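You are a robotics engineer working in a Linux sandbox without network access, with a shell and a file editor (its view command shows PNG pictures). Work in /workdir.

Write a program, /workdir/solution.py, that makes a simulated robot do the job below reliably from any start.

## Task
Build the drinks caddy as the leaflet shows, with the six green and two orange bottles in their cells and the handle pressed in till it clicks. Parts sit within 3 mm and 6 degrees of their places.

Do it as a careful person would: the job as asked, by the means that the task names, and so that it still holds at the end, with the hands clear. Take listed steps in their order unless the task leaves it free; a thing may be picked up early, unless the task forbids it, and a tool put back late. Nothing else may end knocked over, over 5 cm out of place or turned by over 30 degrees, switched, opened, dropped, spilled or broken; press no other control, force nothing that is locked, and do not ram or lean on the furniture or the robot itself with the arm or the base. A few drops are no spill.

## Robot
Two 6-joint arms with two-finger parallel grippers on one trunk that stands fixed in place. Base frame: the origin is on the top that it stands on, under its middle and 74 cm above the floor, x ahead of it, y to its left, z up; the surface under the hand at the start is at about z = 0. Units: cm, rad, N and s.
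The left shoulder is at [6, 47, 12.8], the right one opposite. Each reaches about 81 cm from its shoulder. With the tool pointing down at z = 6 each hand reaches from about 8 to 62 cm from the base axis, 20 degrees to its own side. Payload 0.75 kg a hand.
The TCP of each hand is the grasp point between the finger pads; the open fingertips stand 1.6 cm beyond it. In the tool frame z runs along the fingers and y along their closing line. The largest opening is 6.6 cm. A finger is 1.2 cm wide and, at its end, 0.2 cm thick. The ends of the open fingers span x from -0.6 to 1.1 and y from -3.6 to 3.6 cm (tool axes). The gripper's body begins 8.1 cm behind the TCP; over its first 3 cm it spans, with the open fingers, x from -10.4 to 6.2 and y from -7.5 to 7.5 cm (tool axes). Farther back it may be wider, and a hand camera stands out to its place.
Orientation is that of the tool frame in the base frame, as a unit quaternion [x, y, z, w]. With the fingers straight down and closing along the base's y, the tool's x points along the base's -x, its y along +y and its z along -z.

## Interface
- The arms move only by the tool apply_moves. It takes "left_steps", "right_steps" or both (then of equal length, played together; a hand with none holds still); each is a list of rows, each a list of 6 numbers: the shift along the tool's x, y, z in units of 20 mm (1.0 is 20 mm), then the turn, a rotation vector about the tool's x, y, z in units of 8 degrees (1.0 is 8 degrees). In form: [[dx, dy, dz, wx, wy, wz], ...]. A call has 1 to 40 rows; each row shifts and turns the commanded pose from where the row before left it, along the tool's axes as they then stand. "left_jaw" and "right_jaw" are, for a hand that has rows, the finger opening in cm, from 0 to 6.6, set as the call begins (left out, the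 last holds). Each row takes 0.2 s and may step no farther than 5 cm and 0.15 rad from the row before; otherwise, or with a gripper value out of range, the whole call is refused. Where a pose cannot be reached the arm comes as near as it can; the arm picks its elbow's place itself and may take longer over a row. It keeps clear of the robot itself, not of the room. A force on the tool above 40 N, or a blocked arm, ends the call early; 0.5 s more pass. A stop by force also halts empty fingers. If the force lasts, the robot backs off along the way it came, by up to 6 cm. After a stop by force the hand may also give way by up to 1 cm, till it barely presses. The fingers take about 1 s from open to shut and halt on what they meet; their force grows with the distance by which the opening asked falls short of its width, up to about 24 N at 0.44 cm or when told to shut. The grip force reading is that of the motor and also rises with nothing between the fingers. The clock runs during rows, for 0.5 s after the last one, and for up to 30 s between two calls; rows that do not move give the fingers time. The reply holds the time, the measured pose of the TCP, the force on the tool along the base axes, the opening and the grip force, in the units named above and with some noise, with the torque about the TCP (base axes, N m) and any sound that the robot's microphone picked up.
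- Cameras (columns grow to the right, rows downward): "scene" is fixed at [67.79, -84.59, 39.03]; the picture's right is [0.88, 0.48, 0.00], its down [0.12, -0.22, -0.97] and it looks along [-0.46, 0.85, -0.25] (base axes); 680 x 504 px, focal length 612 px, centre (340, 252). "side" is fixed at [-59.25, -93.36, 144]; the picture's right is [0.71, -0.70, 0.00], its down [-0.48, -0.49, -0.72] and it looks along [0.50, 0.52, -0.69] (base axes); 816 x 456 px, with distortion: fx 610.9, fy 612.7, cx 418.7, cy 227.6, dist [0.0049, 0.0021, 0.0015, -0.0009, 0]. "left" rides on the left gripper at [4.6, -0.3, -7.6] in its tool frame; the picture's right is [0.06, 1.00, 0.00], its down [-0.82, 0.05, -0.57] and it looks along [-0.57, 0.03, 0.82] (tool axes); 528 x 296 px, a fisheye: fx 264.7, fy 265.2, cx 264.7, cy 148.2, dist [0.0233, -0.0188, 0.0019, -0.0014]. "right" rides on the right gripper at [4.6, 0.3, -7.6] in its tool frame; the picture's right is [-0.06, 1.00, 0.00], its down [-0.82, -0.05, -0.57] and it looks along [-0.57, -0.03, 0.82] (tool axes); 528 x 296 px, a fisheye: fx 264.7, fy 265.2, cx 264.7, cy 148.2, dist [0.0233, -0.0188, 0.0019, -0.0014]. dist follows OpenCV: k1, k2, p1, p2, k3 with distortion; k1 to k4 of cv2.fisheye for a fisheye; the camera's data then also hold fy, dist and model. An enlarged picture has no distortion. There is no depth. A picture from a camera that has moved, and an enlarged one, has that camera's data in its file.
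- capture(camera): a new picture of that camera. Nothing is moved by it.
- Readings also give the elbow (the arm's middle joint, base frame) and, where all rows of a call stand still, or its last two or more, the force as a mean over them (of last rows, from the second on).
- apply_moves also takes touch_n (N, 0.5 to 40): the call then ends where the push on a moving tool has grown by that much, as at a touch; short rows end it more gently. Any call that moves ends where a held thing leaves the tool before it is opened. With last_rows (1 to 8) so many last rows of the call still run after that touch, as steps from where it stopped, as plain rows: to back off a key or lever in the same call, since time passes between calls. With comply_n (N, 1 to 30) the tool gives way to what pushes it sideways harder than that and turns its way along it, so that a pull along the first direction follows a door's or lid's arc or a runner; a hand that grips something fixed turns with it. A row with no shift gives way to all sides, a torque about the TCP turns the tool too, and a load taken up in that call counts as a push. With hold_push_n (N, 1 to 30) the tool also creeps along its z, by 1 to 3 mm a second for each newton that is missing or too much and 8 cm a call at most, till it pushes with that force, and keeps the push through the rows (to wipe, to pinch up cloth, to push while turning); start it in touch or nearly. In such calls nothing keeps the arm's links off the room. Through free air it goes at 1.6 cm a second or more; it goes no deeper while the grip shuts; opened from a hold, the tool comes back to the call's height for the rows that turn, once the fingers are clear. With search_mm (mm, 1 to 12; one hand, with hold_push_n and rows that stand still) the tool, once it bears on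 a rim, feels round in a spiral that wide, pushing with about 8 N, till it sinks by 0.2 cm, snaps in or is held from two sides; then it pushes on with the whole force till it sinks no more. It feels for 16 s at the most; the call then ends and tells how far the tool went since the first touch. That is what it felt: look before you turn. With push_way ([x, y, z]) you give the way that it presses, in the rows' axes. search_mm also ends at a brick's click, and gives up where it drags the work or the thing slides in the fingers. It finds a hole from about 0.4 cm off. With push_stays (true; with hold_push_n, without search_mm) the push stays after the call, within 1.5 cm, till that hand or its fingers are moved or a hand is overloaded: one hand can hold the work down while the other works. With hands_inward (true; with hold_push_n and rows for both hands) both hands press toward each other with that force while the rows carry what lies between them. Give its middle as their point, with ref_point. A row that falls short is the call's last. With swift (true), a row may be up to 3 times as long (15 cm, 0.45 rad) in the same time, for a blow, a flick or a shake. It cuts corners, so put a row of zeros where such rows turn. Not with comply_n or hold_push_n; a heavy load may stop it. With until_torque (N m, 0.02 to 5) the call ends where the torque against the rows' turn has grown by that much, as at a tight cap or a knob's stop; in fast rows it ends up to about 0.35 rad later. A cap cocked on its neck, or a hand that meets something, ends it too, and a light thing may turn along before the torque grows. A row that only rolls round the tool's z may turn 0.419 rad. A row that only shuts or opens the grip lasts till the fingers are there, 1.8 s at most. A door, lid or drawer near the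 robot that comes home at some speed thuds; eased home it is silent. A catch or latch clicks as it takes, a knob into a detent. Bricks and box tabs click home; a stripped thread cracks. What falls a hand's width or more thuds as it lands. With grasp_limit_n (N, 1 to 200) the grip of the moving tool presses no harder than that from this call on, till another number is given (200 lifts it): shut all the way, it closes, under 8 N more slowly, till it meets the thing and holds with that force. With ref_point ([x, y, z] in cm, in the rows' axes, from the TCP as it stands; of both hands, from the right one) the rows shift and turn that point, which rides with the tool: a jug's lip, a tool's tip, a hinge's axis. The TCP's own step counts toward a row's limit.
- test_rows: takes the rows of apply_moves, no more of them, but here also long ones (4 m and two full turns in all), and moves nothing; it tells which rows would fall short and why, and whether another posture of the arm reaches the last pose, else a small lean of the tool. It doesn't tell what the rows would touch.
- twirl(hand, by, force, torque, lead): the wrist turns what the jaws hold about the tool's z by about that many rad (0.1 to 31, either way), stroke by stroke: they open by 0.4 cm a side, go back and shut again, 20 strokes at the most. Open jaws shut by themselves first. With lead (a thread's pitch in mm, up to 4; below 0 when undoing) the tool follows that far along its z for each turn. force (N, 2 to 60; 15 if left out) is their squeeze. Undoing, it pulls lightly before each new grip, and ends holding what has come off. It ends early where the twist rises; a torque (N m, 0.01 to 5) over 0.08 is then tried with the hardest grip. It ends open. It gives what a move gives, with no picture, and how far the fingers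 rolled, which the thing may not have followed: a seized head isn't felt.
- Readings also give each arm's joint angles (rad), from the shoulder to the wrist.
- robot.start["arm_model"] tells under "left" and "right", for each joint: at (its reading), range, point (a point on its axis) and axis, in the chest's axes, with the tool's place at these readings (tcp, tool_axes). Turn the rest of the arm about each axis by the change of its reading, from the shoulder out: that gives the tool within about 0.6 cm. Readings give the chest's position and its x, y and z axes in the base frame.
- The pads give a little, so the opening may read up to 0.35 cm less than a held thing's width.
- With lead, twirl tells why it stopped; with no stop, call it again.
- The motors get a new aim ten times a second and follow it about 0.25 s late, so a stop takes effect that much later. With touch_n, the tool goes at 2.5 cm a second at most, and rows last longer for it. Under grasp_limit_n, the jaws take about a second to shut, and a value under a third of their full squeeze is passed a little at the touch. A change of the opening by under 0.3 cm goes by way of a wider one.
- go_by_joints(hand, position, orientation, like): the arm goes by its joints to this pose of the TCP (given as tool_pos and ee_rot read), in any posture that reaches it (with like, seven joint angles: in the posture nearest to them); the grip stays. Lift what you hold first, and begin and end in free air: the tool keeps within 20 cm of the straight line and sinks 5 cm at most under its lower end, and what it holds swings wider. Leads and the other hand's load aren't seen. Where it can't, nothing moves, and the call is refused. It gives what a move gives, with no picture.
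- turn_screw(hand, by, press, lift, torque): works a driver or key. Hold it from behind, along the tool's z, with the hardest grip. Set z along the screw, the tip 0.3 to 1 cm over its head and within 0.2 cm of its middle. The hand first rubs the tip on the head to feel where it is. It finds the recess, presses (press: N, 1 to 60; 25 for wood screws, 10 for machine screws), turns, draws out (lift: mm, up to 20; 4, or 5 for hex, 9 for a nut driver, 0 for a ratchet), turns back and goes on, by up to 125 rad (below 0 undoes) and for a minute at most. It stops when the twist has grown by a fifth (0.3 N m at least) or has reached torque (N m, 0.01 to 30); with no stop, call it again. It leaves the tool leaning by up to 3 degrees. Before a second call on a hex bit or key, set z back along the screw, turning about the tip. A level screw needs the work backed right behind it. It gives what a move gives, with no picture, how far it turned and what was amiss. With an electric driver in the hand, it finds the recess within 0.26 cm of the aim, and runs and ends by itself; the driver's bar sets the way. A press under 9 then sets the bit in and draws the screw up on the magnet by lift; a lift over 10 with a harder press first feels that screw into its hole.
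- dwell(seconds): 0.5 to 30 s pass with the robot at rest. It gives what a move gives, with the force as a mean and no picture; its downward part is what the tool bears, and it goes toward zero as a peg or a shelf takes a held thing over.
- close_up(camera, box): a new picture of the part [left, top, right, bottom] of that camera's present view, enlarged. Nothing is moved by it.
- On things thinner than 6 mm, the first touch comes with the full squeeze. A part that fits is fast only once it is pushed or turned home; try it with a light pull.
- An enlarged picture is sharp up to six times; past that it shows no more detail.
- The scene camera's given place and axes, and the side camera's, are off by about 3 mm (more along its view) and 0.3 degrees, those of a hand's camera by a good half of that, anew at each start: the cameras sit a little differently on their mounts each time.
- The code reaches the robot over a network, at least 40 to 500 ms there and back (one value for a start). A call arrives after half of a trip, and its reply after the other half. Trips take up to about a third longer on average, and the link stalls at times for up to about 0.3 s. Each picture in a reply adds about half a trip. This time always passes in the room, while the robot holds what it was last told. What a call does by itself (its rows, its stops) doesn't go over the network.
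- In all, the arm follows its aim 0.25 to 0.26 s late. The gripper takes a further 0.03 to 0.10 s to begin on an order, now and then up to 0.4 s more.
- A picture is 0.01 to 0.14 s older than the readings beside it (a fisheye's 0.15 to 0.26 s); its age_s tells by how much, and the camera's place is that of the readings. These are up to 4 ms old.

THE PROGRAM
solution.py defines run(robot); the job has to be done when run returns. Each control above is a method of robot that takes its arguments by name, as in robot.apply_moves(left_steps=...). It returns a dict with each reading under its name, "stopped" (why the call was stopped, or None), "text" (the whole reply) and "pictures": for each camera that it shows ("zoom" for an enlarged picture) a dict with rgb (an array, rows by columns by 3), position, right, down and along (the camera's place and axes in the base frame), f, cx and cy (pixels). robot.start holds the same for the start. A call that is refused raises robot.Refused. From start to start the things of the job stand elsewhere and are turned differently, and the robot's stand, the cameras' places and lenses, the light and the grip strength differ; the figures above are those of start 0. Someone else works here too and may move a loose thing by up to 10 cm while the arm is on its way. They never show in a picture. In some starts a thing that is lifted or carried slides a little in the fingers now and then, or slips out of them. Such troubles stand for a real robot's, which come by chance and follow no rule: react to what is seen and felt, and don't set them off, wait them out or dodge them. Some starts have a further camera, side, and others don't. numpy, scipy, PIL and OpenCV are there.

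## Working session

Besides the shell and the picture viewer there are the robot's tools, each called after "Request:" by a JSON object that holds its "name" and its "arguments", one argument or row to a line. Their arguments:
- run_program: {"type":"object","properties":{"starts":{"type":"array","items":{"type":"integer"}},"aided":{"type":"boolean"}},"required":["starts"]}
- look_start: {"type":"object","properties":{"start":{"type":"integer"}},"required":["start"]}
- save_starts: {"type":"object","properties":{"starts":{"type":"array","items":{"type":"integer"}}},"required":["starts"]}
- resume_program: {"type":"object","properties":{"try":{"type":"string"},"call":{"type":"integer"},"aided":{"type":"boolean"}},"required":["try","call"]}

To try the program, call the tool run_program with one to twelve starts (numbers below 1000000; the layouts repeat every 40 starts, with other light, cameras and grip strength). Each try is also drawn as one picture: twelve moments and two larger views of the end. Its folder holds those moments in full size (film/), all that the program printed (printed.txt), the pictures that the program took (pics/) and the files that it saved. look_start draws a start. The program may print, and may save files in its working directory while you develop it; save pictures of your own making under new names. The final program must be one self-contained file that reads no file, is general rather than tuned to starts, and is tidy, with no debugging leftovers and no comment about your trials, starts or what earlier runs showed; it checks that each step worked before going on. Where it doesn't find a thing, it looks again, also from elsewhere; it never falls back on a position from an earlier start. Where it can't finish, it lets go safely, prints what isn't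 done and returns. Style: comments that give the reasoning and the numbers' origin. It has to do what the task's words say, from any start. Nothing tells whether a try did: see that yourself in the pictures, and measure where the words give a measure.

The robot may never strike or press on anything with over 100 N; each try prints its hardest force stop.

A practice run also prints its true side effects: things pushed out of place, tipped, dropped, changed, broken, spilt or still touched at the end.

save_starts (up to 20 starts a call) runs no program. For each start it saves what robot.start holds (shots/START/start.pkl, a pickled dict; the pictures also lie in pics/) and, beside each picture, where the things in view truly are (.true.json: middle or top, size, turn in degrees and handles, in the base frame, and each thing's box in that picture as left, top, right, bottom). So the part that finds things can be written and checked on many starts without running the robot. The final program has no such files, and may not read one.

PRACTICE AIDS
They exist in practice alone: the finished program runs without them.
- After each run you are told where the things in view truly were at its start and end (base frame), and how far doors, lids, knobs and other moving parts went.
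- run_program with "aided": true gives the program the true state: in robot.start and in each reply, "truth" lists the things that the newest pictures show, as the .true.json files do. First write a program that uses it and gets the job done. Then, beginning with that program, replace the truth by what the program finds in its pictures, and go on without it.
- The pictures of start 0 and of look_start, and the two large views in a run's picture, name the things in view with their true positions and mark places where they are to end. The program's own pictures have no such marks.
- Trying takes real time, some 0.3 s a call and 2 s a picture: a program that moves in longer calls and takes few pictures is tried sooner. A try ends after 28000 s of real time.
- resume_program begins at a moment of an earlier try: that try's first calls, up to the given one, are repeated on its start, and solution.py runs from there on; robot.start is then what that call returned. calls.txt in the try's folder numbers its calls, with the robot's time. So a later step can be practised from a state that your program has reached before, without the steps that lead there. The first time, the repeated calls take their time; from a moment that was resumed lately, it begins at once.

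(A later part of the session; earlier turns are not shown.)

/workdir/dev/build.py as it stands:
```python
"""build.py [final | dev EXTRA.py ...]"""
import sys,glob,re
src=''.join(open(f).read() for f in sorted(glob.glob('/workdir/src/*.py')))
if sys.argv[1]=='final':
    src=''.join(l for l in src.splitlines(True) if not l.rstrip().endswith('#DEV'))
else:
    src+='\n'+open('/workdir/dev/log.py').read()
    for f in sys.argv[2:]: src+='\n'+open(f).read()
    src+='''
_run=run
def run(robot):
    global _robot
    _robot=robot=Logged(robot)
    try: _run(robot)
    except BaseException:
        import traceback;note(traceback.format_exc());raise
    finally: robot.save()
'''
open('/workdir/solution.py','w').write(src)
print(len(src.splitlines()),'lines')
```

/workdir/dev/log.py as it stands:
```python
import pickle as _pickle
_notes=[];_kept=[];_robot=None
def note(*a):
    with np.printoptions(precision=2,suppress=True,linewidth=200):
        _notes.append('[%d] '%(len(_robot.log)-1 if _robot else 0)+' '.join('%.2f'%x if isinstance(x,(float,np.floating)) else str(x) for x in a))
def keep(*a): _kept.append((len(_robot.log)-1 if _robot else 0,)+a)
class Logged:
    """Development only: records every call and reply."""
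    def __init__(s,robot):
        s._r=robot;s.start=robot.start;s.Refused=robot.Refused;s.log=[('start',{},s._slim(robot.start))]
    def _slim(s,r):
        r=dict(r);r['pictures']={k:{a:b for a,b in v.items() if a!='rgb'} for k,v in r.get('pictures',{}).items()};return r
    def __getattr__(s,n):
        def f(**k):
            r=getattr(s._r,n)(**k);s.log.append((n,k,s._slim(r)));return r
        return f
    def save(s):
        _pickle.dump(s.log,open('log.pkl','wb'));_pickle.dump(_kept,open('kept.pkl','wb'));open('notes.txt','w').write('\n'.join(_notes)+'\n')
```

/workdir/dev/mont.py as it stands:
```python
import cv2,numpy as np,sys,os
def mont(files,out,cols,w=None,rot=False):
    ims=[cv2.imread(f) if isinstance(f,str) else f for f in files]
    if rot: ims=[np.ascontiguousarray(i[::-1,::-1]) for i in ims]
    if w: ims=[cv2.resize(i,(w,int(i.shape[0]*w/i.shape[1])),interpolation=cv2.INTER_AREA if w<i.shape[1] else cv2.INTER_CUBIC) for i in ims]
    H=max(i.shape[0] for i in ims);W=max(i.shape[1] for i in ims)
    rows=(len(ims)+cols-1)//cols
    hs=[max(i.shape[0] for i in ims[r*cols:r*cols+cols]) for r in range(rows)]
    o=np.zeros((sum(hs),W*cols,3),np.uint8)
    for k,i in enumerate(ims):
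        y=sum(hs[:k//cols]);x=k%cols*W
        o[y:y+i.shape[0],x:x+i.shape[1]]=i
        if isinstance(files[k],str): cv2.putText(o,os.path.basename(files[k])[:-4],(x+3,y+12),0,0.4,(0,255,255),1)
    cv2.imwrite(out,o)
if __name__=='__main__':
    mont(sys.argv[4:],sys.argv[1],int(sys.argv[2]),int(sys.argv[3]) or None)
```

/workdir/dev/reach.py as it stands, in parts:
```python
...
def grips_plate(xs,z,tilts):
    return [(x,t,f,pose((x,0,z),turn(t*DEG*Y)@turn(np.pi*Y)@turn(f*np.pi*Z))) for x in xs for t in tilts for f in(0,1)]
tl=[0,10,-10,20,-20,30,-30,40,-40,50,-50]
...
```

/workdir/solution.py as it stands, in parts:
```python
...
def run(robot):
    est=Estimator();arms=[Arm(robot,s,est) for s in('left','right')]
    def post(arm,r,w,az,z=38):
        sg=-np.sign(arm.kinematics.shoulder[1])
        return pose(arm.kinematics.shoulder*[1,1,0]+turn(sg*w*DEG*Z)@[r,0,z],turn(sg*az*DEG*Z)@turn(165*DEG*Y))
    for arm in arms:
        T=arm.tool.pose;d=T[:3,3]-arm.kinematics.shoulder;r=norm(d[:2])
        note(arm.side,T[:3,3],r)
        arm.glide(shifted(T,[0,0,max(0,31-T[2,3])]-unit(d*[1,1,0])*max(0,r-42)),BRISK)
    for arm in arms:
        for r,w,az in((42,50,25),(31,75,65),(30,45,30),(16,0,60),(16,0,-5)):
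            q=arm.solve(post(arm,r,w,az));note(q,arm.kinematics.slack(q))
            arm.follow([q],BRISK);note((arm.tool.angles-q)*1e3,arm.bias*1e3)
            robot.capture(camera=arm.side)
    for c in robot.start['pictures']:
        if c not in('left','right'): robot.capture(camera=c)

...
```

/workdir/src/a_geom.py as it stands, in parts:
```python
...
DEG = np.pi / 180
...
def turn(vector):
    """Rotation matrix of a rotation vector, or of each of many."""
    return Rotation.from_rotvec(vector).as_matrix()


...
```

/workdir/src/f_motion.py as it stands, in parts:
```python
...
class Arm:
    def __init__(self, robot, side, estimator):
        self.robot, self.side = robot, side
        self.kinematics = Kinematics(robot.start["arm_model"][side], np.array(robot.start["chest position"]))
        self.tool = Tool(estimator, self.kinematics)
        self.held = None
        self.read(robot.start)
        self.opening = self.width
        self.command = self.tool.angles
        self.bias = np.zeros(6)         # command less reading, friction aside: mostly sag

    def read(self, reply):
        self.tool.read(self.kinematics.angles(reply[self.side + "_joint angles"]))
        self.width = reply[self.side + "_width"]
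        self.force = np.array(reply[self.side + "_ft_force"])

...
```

Request:
{"name": "run_program", "arguments": {
  "starts": [2,6,17,22,31,4,12,23],
  "aided": true
}}

```text
start 2: the program ran to its end; ended at 37 s after 24 calls; force stops 0; side effects: none; picture: runs/009_start2/film.png
truly, at the start (base frame, cm): drinks caddy middle [39.0, -0.1, 3.5], turned -89.0 degrees; long divider middle [40.4, 29.8, 4.3], turned -76.0 degrees; short divider middle [22.9, 25.5, 4.3], turned -76.0 degrees; short divider middle [28.7, 26.9, 4.3], turned -76.0 degrees; short divider middle [34.6, 28.4, 4.3], turned -76.0 degrees; lime soda bottle middle [61.7, -27.0, 7.6], turned 74.0 degrees; lime soda bottle middle [24.6, -2.8, 7.6], turned -69.0 degrees; lime soda bottle middle [37.4, -25.6, 7.6], turned 101.0 degrees; orange soda bottle middle [58.2, -39.0, 7.6], turned -91.0 degrees; lime soda bottle middle [33.1, -39.4, 7.6], turned 137.0 degrees; lime soda bottle middle [15.3, -7.4, 7.6], turned 91.0 degrees; lime soda bottle middle [24.9, -52.8, 7.6], turned -11.0 degrees; orange soda bottle middle [19.5, -34.7, 7.6], turned -68.0 degrees; caddy handle middle [52.2, -10.6, 11.2], turned -87.0 degrees; divider holder middle [31.6, 27.6, 1.3], turned -76.0 degrees; handle holder middle [52.2, -10.6, 2.0], turned -87.0 degrees
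truly, at the end (base frame, cm): drinks caddy middle [39.0, -0.1, 3.5], turned -89.0 degrees; long divider middle [40.4, 29.8, 4.3], turned -76.0 degrees; short divider middle [22.9, 25.5, 4.3], turned -76.0 degrees; short divider middle [28.7, 26.9, 4.3], turned -76.0 degrees; short divider middle [34.6, 28.4, 4.3], turned -76.0 degrees; lime soda bottle middle [61.7, -27.0, 7.6], turned 74.0 degrees; lime soda bottle middle [24.6, -2.8, 7.6], turned -69.0 degrees; lime soda bottle middle [37.4, -25.6, 7.6], turned 101.0 degrees; orange soda bottle middle [58.2, -39.0, 7.6], turned -91.0 degrees; lime soda bottle middle [33.1, -39.4, 7.6], turned 137.0 degrees; lime soda bottle middle [15.3, -7.4, 7.6], turned 91.0 degrees; lime soda bottle middle [24.9, -52.8, 7.6], turned -11.0 degrees; orange soda bottle middle [19.5, -34.7, 7.6], turned -68.0 degrees; caddy handle middle [52.2, -10.6, 11.2], turned -87.0 degrees; divider holder middle [31.6, 27.6, 1.3], turned -76.0 degrees

start 6: the program ran to its end; ended at 49 s after 24 calls; force stops 0; side effects: none; picture: runs/009_start6/film.png
truly, at the start (base frame, cm): drinks caddy middle [37.9, 14.9, 3.5], turned -92.0 degrees; long divider middle [37.1, 51.5, 4.3], turned -63.0 degrees; short divider middle [21.1, 43.3, 4.3], turned -63.0 degrees; short divider middle [26.4, 46.1, 4.3], turned -63.0 degrees; short divider middle [31.8, 48.8, 4.3], turned -63.0 degrees; lime soda bottle middle [57.2, -10.2, 7.6], turned 129.0 degrees; lime soda bottle middle [12.7, -29.1, 7.6], turned 8.0 degrees; lime soda bottle middle [28.9, -10.0, 7.6], turned 56.0 degrees; orange soda bottle middle [33.4, -21.2, 7.6], turned -18.0 degrees; lime soda bottle middle [22.3, 22.0, 7.6], turned 161.0 degrees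; lime soda bottle middle [37.8, -7.8, 7.6], turned -30.0 degrees; lime soda bottle middle [65.5, 11.1, 7.6], turned 5.0 degrees; orange soda bottle middle [15.3, -20.6, 7.6], turned 49.0 degrees; caddy handle middle [51.5, 12.0, 11.2], turned -90.0 degrees; handle holder middle [51.5, 12.0, 2.0], turned -90.0 degrees; divider holder middle [29.1, 47.4, 1.3], turned -63.0 degrees
truly, at the end (base frame, cm): drinks caddy middle [37.9, 14.9, 3.5], turned -92.0 degrees; long divider middle [37.1, 51.5, 4.3], turned -63.0 degrees; short divider middle [21.1, 43.3, 4.3], turned -63.0 degrees; short divider middle [26.4, 46.1, 4.3], turned -63.0 degrees; short divider middle [31.8, 48.8, 4.3], turned -63.0 degrees; lime soda bottle middle [57.2, -10.2, 7.6], turned 129.0 degrees; lime soda bottle middle [12.7, -29.1, 7.6], turned 8.0 degrees; lime soda bottle middle [28.9, -10.0, 7.6], turned 56.0 degrees; orange soda bottle middle [33.4, -21.2, 7.6], turned -18.0 degrees; lime soda bottle middle [22.3, 22.0, 7.6], turned 161.0 degrees; lime soda bottle middle [37.8, -7.8, 7.6], turned -30.0 degrees; lime soda bottle middle [65.5, 11.1, 7.6], turned 5.0 degrees; orange soda bottle middle [15.3, -20.6, 7.6], turned 49.0 degrees; caddy handle middle [51.5, 12.0, 11.2], turned -90.0 degrees; divider holder middle [29.1, 47.4, 1.3], turned -63.0 degrees

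start 17: the program ran to its end; ended at 45 s after 24 calls; force stops 0; side effects: none; picture: runs/009_start17/film.png
truly, at the start (base frame, cm): drinks caddy middle [24.0, 6.2, 3.5], turned -173.0 degrees; long divider middle [48.1, 30.8, 4.3], turned -89.0 degrees; short divider middle [30.1, 30.6, 4.3], turned -89.0 degrees; short divider middle [36.1, 30.6, 4.3], turned -89.0 degrees; short divider middle [42.1, 30.7, 4.3], turned -89.0 degrees; lime soda bottle middle [29.7, -54.5, 7.6], turned 90.0 degrees; lime soda bottle middle [19.5, -23.9, 7.6], turned -94.0 degrees; lime soda bottle middle [5.5, -28.3, 7.6], turned 68.0 degrees; orange soda bottle middle [59.2, -14.8, 7.6], turned -102.0 degrees; lime soda bottle middle [24.5, -12.3, 7.6], turned -102.0 degrees; lime soda bottle middle [12.2, -10.2, 7.6], turned 3.0 degrees; lime soda bottle middle [41.0, -32.7, 7.6], turned -17.0 degrees; orange soda bottle middle [30.1, -34.2, 7.6], turned 152.0 degrees; caddy handle middle [47.5, -2.6, 11.2], turned -98.0 degrees; handle holder middle [47.5, -2.6, 2.0], turned -98.0 degrees; divider holder middle [39.1, 30.7, 1.3], turned -89.0 degrees
truly, at the end (base frame, cm): drinks caddy middle [24.0, 6.2, 3.5], turned -173.0 degrees; long divider middle [48.1, 30.8, 4.3], turned -89.0 degrees; short divider middle [30.1, 30.6, 4.3], turned -89.0 degrees; short divider middle [36.1, 30.6, 4.3], turned -89.0 degrees; short divider middle [42.1, 30.7, 4.3], turned -89.0 degrees; lime soda bottle middle [29.7, -54.5, 7.6], turned 90.0 degrees; lime soda bottle middle [19.5, -23.9, 7.6], turned -94.0 degrees; lime soda bottle middle [5.5, -28.3, 7.6], turned 68.0 degrees; orange soda bottle middle [59.2, -14.8, 7.6], turned -102.0 degrees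; lime soda bottle middle [24.5, -12.3, 7.6], turned -102.0 degrees; lime soda bottle middle [12.2, -10.2, 7.6], turned 3.0 degrees; lime soda bottle middle [41.0, -32.7, 7.6], turned -17.0 degrees; orange soda bottle middle [30.1, -34.2, 7.6], turned 152.0 degrees; caddy handle middle [47.5, -2.6, 11.2], turned -98.0 degrees; divider holder middle [39.1, 30.7, 1.3], turned -89.0 degrees

start 22: the program ran to its end; ended at 38 s after 24 calls; force stops 0; side effects: none; picture: runs/009_start22/film.png
truly, at the start (base frame, cm): drinks caddy middle [29.9, -0.3, 3.5], turned 102.0 degrees; long divider middle [34.6, 30.3, 4.3], turned -78.0 degrees; short divider middle [17.0, 26.6, 4.3], turned -78.0 degrees; short divider middle [22.9, 27.8, 4.3], turned -78.0 degrees; short divider middle [28.8, 29.1, 4.3], turned -78.0 degrees; lime soda bottle middle [20.4, -54.2, 7.6], turned -166.0 degrees; lime soda bottle middle [10.1, -15.3, 7.6], turned 130.0 degrees; lime soda bottle middle [56.8, -36.2, 7.6], turned -125.0 degrees; orange soda bottle middle [44.8, -37.7, 7.6], turned -10.0 degrees; lime soda bottle middle [41.2, -25.9, 7.6], turned -147.0 degrees; lime soda bottle middle [46.5, -58.1, 7.6], turned -103.0 degrees; lime soda bottle middle [14.7, -24.0, 7.6], turned 162.0 degrees; orange soda bottle middle [23.4, -24.5, 7.6], turned -97.0 degrees; caddy handle middle [56.1, -11.8, 11.2], turned -87.0 degrees; divider holder middle [25.8, 28.4, 1.3], turned -78.0 degrees; handle holder middle [56.1, -11.8, 2.0], turned -87.0 degrees
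truly, at the end (base frame, cm): drinks caddy middle [29.9, -0.3, 3.5], turned 102.0 degrees; long divider middle [34.6, 30.3, 4.3], turned -78.0 degrees; short divider middle [17.0, 26.6, 4.3], turned -78.0 degrees; short divider middle [22.9, 27.8, 4.3], turned -78.0 degrees; short divider middle [28.8, 29.1, 4.3], turned -78.0 degrees; lime soda bottle middle [20.4, -54.2, 7.6], turned -166.0 degrees; lime soda bottle middle [10.1, -15.3, 7.6], turned 130.0 degrees; lime soda bottle middle [56.8, -36.2, 7.6], turned -125.0 degrees; orange soda bottle middle [44.8, -37.7, 7.6], turned -10.0 degrees; lime soda bottle middle [41.2, -25.9, 7.6], turned -147.0 degrees; lime soda bottle middle [46.5, -58.1, 7.6], turned -103.0 degrees; lime soda bottle middle [14.7, -24.0, 7.6], turned 162.0 degrees; orange soda bottle middle [23.4, -24.5, 7.6], turned -97.0 degrees; caddy handle middle [56.1, -11.8, 11.2], turned -87.0 degrees; divider holder middle [25.8, 28.4, 1.3], turned -78.0 degrees

start 31: the program ran to its end; ended at 48 s after 24 calls; force stops 0; side effects: none; picture: runs/009_start31/film.png
truly, at the start (base frame, cm): drinks caddy middle [24.8, 8.0, 3.5], turned -13.0 degrees; long divider middle [48.8, 39.0, 4.3], turned -79.0 degrees; short divider middle [31.1, 35.6, 4.3], turned -79.0 degrees; short divider middle [37.0, 36.7, 4.3], turned -79.0 degrees; short divider middle [42.9, 37.9, 4.3], turned -79.0 degrees; lime soda bottle middle [51.9, -27.4, 7.6], turned 14.0 degrees; lime soda bottle middle [50.0, -41.4, 7.6], turned 19.0 degrees; lime soda bottle middle [24.7, -11.1, 7.6], turned 67.0 degrees; orange soda bottle middle [66.9, 1.7, 7.6], turned -151.0 degrees; lime soda bottle middle [13.7, -11.4, 7.6], turned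 -132.0 degrees; lime soda bottle middle [24.5, -21.5, 7.6], turned -134.0 degrees; lime soda bottle middle [33.4, -9.4, 7.6], turned 154.0 degrees; orange soda bottle middle [20.3, -49.2, 7.6], turned -44.0 degrees; caddy handle middle [49.5, 2.2, 11.2], turned -79.0 degrees; divider holder middle [39.9, 37.3, 1.3], turned -79.0 degrees
truly, at the end (base frame, cm): drinks caddy middle [24.8, 8.0, 3.5], turned -13.0 degrees; long divider middle [48.8, 39.0, 4.3], turned -79.0 degrees; short divider middle [31.1, 35.6, 4.3], turned -79.0 degrees; short divider middle [37.0, 36.7, 4.3], turned -79.0 degrees; short divider middle [42.9, 37.9, 4.3], turned -79.0 degrees; lime soda bottle middle [51.9, -27.4, 7.6], turned 14.0 degrees; lime soda bottle middle [50.0, -41.4, 7.6], turned 19.0 degrees; lime soda bottle middle [24.7, -11.1, 7.6], turned 67.0 degrees; orange soda bottle middle [66.9, 1.7, 7.6], turned -151.0 degrees; lime soda bottle middle [13.7, -11.4, 7.6], turned -132.0 degrees; lime soda bottle middle [24.5, -21.5, 7.6], turned -134.0 degrees; lime soda bottle middle [33.4, -9.4, 7.6], turned 154.0 degrees; orange soda bottle middle [20.3, -49.2, 7.6], turned -44.0 degrees; caddy handle middle [49.5, 2.2, 11.2], turned -79.0 degrees; divider holder middle [39.9, 37.3, 1.3], turned -79.0 degrees

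start 4: the program ran to its end; ended at 44 s after 24 calls; force stops 0; side effects: none; picture: runs/009_start4/film.png
truly, at the start (base frame, cm): drinks caddy middle [31.0, 12.4, 3.5], turned -80.0 degrees; long divider middle [36.9, 43.1, 4.3], turned -83.0 degrees; short divider middle [19.1, 41.0, 4.3], turned -83.0 degrees; short divider middle [25.0, 41.7, 4.3], turned -83.0 degrees; short divider middle [31.0, 42.4, 4.3], turned -83.0 degrees; lime soda bottle middle [50.6, -28.7, 7.6], turned 157.0 degrees; lime soda bottle middle [28.4, -9.2, 7.6], turned 50.0 degrees; lime soda bottle middle [5.7, -19.0, 7.6], turned 84.0 degrees; orange soda bottle middle [34.1, -46.8, 7.6], turned 154.0 degrees; lime soda bottle middle [12.7, 0.7, 7.6], turned 41.0 degrees; lime soda bottle middle [34.7, -18.3, 7.6], turned -93.0 degrees; lime soda bottle middle [41.2, -28.6, 7.6], turned 2.0 degrees; orange soda bottle middle [17.1, -36.3, 7.6], turned -94.0 degrees; caddy handle middle [48.7, 1.4, 11.2], turned -95.0 degrees; handle holder middle [48.7, 1.4, 2.0], turned -95.0 degrees; divider holder middle [28.0, 42.0, 1.3], turned -83.0 degrees
truly, at the end (base frame, cm): drinks caddy middle [31.0, 12.4, 3.5], turned -80.0 degrees; long divider middle [36.9, 43.1, 4.3], turned -83.0 degrees; short divider middle [19.1, 41.0, 4.3], turned -83.0 degrees; short divider middle [25.0, 41.7, 4.3], turned -83.0 degrees; short divider middle [31.0, 42.4, 4.3], turned -83.0 degrees; lime soda bottle middle [50.6, -28.7, 7.6], turned 157.0 degrees; lime soda bottle middle [28.4, -9.2, 7.6], turned 50.0 degrees; lime soda bottle middle [5.7, -19.0, 7.6], turned 84.0 degrees; orange soda bottle middle [34.1, -46.8, 7.6], turned 154.0 degrees; lime soda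 bottle middle [12.7, 0.7, 7.6], turned 41.0 degrees; lime soda bottle middle [34.7, -18.3, 7.6], turned -93.0 degrees; lime soda bottle middle [41.2, -28.6, 7.6], turned 2.0 degrees; orange soda bottle middle [17.1, -36.3, 7.6], turned -94.0 degrees; caddy handle middle [48.7, 1.4, 11.2], turned -95.0 degrees; divider holder middle [28.0, 42.0, 1.3], turned -83.0 degrees

start 12: the program ran to its end; ended at 43 s after 24 calls; force stops 0; side effects: none; picture: runs/009_start12/film.png
truly, at the start (base frame, cm): drinks caddy middle [24.8, 7.9, 3.5], turned -12.0 degrees; long divider middle [54.4, 37.9, 4.3], turned -87.0 degrees; short divider middle [36.4, 37.1, 4.3], turned -87.0 degrees; short divider middle [42.4, 37.4, 4.3], turned -87.0 degrees; short divider middle [48.4, 37.6, 4.3], turned -87.0 degrees; lime soda bottle middle [68.1, -17.4, 7.6], turned 88.0 degrees; lime soda bottle middle [22.9, -32.7, 7.6], turned -103.0 degrees; lime soda bottle middle [59.3, -40.5, 7.6], turned -69.0 degrees; orange soda bottle middle [8.0, -32.6, 7.6], turned -144.0 degrees; lime soda bottle middle [32.7, -27.2, 7.6], turned 103.0 degrees; lime soda bottle middle [51.2, -19.3, 7.6], turned 91.0 degrees; lime soda bottle middle [59.1, -22.0, 7.6], turned 70.0 degrees; orange soda bottle middle [38.4, -13.5, 7.6], turned 131.0 degrees; caddy handle middle [50.1, 3.2, 11.2], turned -90.0 degrees; handle holder middle [50.1, 3.2, 2.0], turned -90.0 degrees; divider holder middle [45.4, 37.5, 1.3], turned -87.0 degrees
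truly, at the end (base frame, cm): drinks caddy middle [24.8, 7.9, 3.5], turned -12.0 degrees; long divider middle [54.4, 37.9, 4.3], turned -87.0 degrees; short divider middle [36.4, 37.1, 4.3], turned -87.0 degrees; short divider middle [42.4, 37.4, 4.3], turned -87.0 degrees; short divider middle [48.4, 37.6, 4.3], turned -87.0 degrees; lime soda bottle middle [68.1, -17.4, 7.6], turned 88.0 degrees; lime soda bottle middle [22.9, -32.7, 7.6], turned -103.0 degrees; lime soda bottle middle [59.3, -40.5, 7.6], turned -69.0 degrees; orange soda bottle middle [8.0, -32.6, 7.6], turned -144.0 degrees; lime soda bottle middle [32.7, -27.2, 7.6], turned 103.0 degrees; lime soda bottle middle [51.2, -19.3, 7.6], turned 91.0 degrees; lime soda bottle middle [59.1, -22.0, 7.6], turned 70.0 degrees; orange soda bottle middle [38.4, -13.5, 7.6], turned 131.0 degrees; caddy handle middle [50.1, 3.2, 11.2], turned -90.0 degrees

start 23: the program crashed; ended at 0 s after 1 calls; force stops 0; side effects: none; picture: runs/009_start23/film.png
truly, at the start (base frame, cm): drinks caddy middle [35.9, 8.0, 3.5], turned -94.0 degrees; long divider middle [43.2, 46.0, 4.3], turned -76.0 degrees; short divider middle [25.7, 41.7, 4.3], turned -76.0 degrees; short divider middle [31.5, 43.1, 4.3], turned -76.0 degrees; short divider middle [37.3, 44.6, 4.3], turned -76.0 degrees; lime soda bottle middle [45.1, -17.5, 7.6], turned -16.0 degrees; lime soda bottle middle [22.6, 12.8, 7.6], turned 117.0 degrees; lime soda bottle middle [16.1, -17.0, 7.6], turned 27.0 degrees; orange soda bottle middle [63.9, -25.2, 7.6], turned 69.0 degrees; lime soda bottle middle [23.0, -1.2, 7.6], turned -160.0 degrees; lime soda bottle middle [27.8, -28.8, 7.6], turned -154.0 degrees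; lime soda bottle middle [30.1, -17.2, 7.6], turned 156.0 degrees; orange soda bottle middle [41.5, -35.8, 7.6], turned -96.0 degrees; caddy handle middle [55.1, 6.5, 11.2], turned -83.0 degrees; handle holder middle [55.1, 6.5, 2.0], turned -83.0 degrees; divider holder middle [34.4, 43.8, 1.3], turned -76.0 degrees
truly, at the end (base frame, cm): drinks caddy middle [35.9, 8.0, 3.5], turned -94.0 degrees; long divider middle [43.2, 46.0, 4.3], turned -76.0 degrees; short divider middle [25.7, 41.7, 4.3], turned -76.0 degrees; short divider middle [31.5, 43.1, 4.3], turned -76.0 degrees; short divider middle [37.3, 44.6, 4.3], turned -76.0 degrees; lime soda bottle middle [45.1, -17.5, 7.6], turned -16.0 degrees; lime soda bottle middle [22.6, 12.8, 7.6], turned 117.0 degrees; lime soda bottle middle [16.1, -17.0, 7.6], turned 27.0 degrees; orange soda bottle middle [63.9, -25.2, 7.6], turned 69.0 degrees; lime soda bottle middle [23.0, -1.2, 7.6], turned -160.0 degrees; lime soda bottle middle [27.8, -28.8, 7.6], turned -154.0 degrees; lime soda bottle middle [30.1, -17.2, 7.6], turned 156.0 degrees; orange soda bottle middle [41.5, -35.8, 7.6], turned -96.0 degrees; caddy handle middle [55.1, 6.5, 11.2], turned -83.0 degrees; handle holder middle [55.1, 6.5, 2.0], turned -83.0 degrees; divider holder middle [34.4, 43.8, 1.3], turned -76.0 degrees
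Traceback (most recent call last):
  File "solution.py", line 896, in run
    try: _run(robot)
         ~~~~^^^^^^^
  File "solution.py", line 883, in run
    arm.glide(shifted(T,[0,0,max(0,31-T[2,3])]-unit(d*[1,1,0])*max(0,r-42)),BRISK)
    ~~~~~~~~~^^^^^^^^^^^^^^^^^^^^^^^^^^^^^^^^^^^^^^^^^^^^^^^^^^^^^^^^^^^^^^^^^^^^^
  File "solution.py", line 810, in glide
    return self.play(path, free)
           ~~~~~~~~~^^^^^^^^^^^^
  File "solution.py", line 828, in play
    reply = self.send(commands + commands[-1:])     # a still row, as pictures are a little old
  File "solution.py", line 841, in send
    reply = self.robot.apply_moves(**{self.side + "_steps": rows, self.side + "_jaw": self.opening})
  File "solution.py", line 870, in f
    r=getattr(s._r,n)(**k);s.log.append((n,k,s._slim(r)));return r
Refused: 6.61 is not a number from 0 to 6.6
```

```bash
cd /workdir; sed -i 's/        self.opening = self.width/        self.opening = OPEN/' src/f_motion.py; python3 dev/mont.py view/a.png 4 400 $(ls runs/009_start17/pics/*.png | grep -v 000_) $(ls runs/009_start4/pics/*.png | grep -v 000_)
```

```text
(no output)
```

View /workdir/view/a.png

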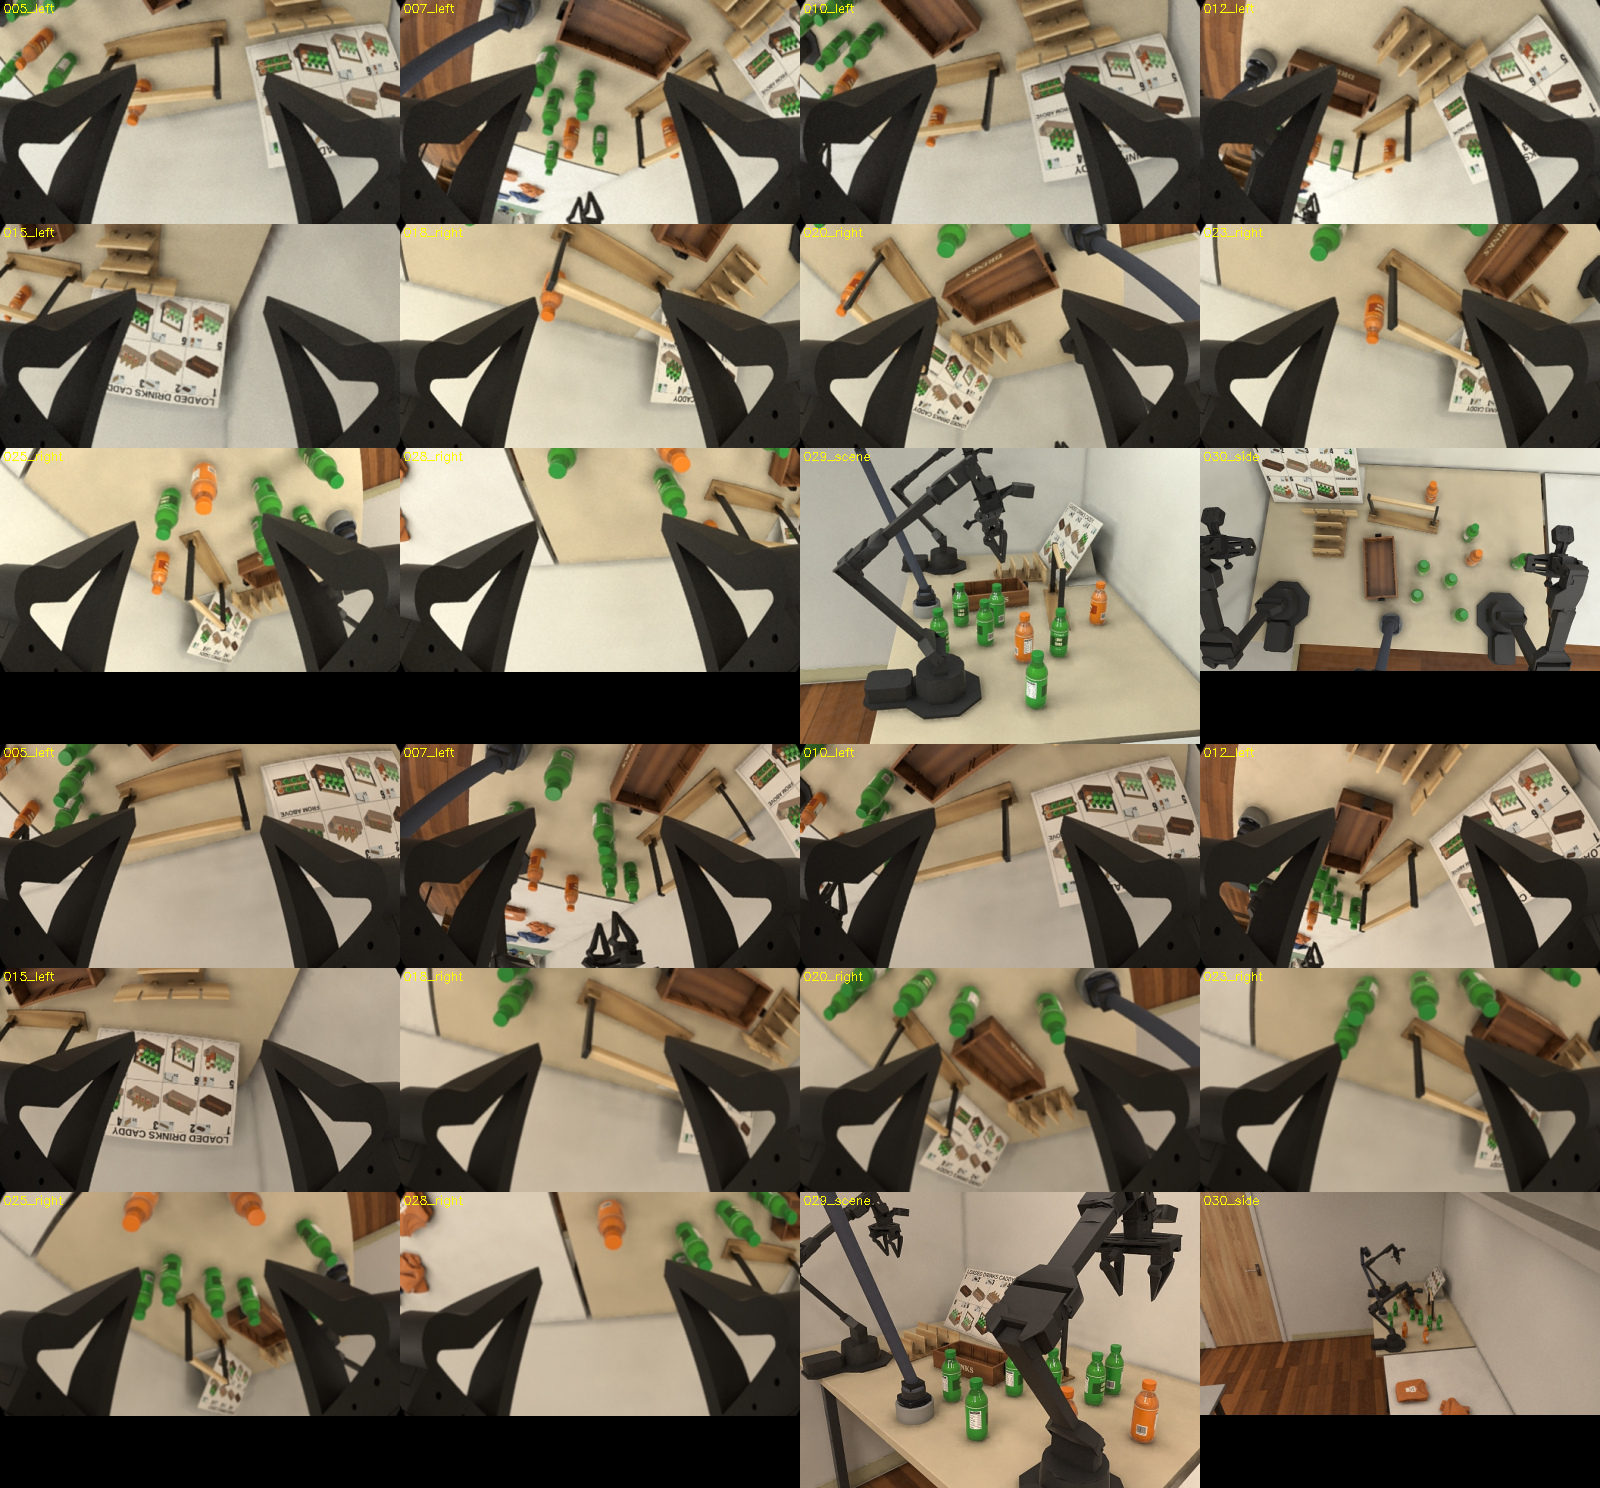

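```bash
cd /workdir && python3 - <<'E'
s=open('/workdir/dev/x_survey.py').read()
s=s.replace("z=38","z=34").replace("turn(165*DEG*Y)","turn(np.pi*Y)").replace("((42,50,25),(31,75,65),(30,45,30),(16,0,60),(16,0,-5))","((38,55,30),(27,80,75),(24,40,30),(11,0,80),(11,0,35),(11,0,-5))")
open('/workdir/dev/x_survey.py','w').write(s)
E
python3 dev/build.py dev dev/x_survey.py
```

```text
899 lines
```

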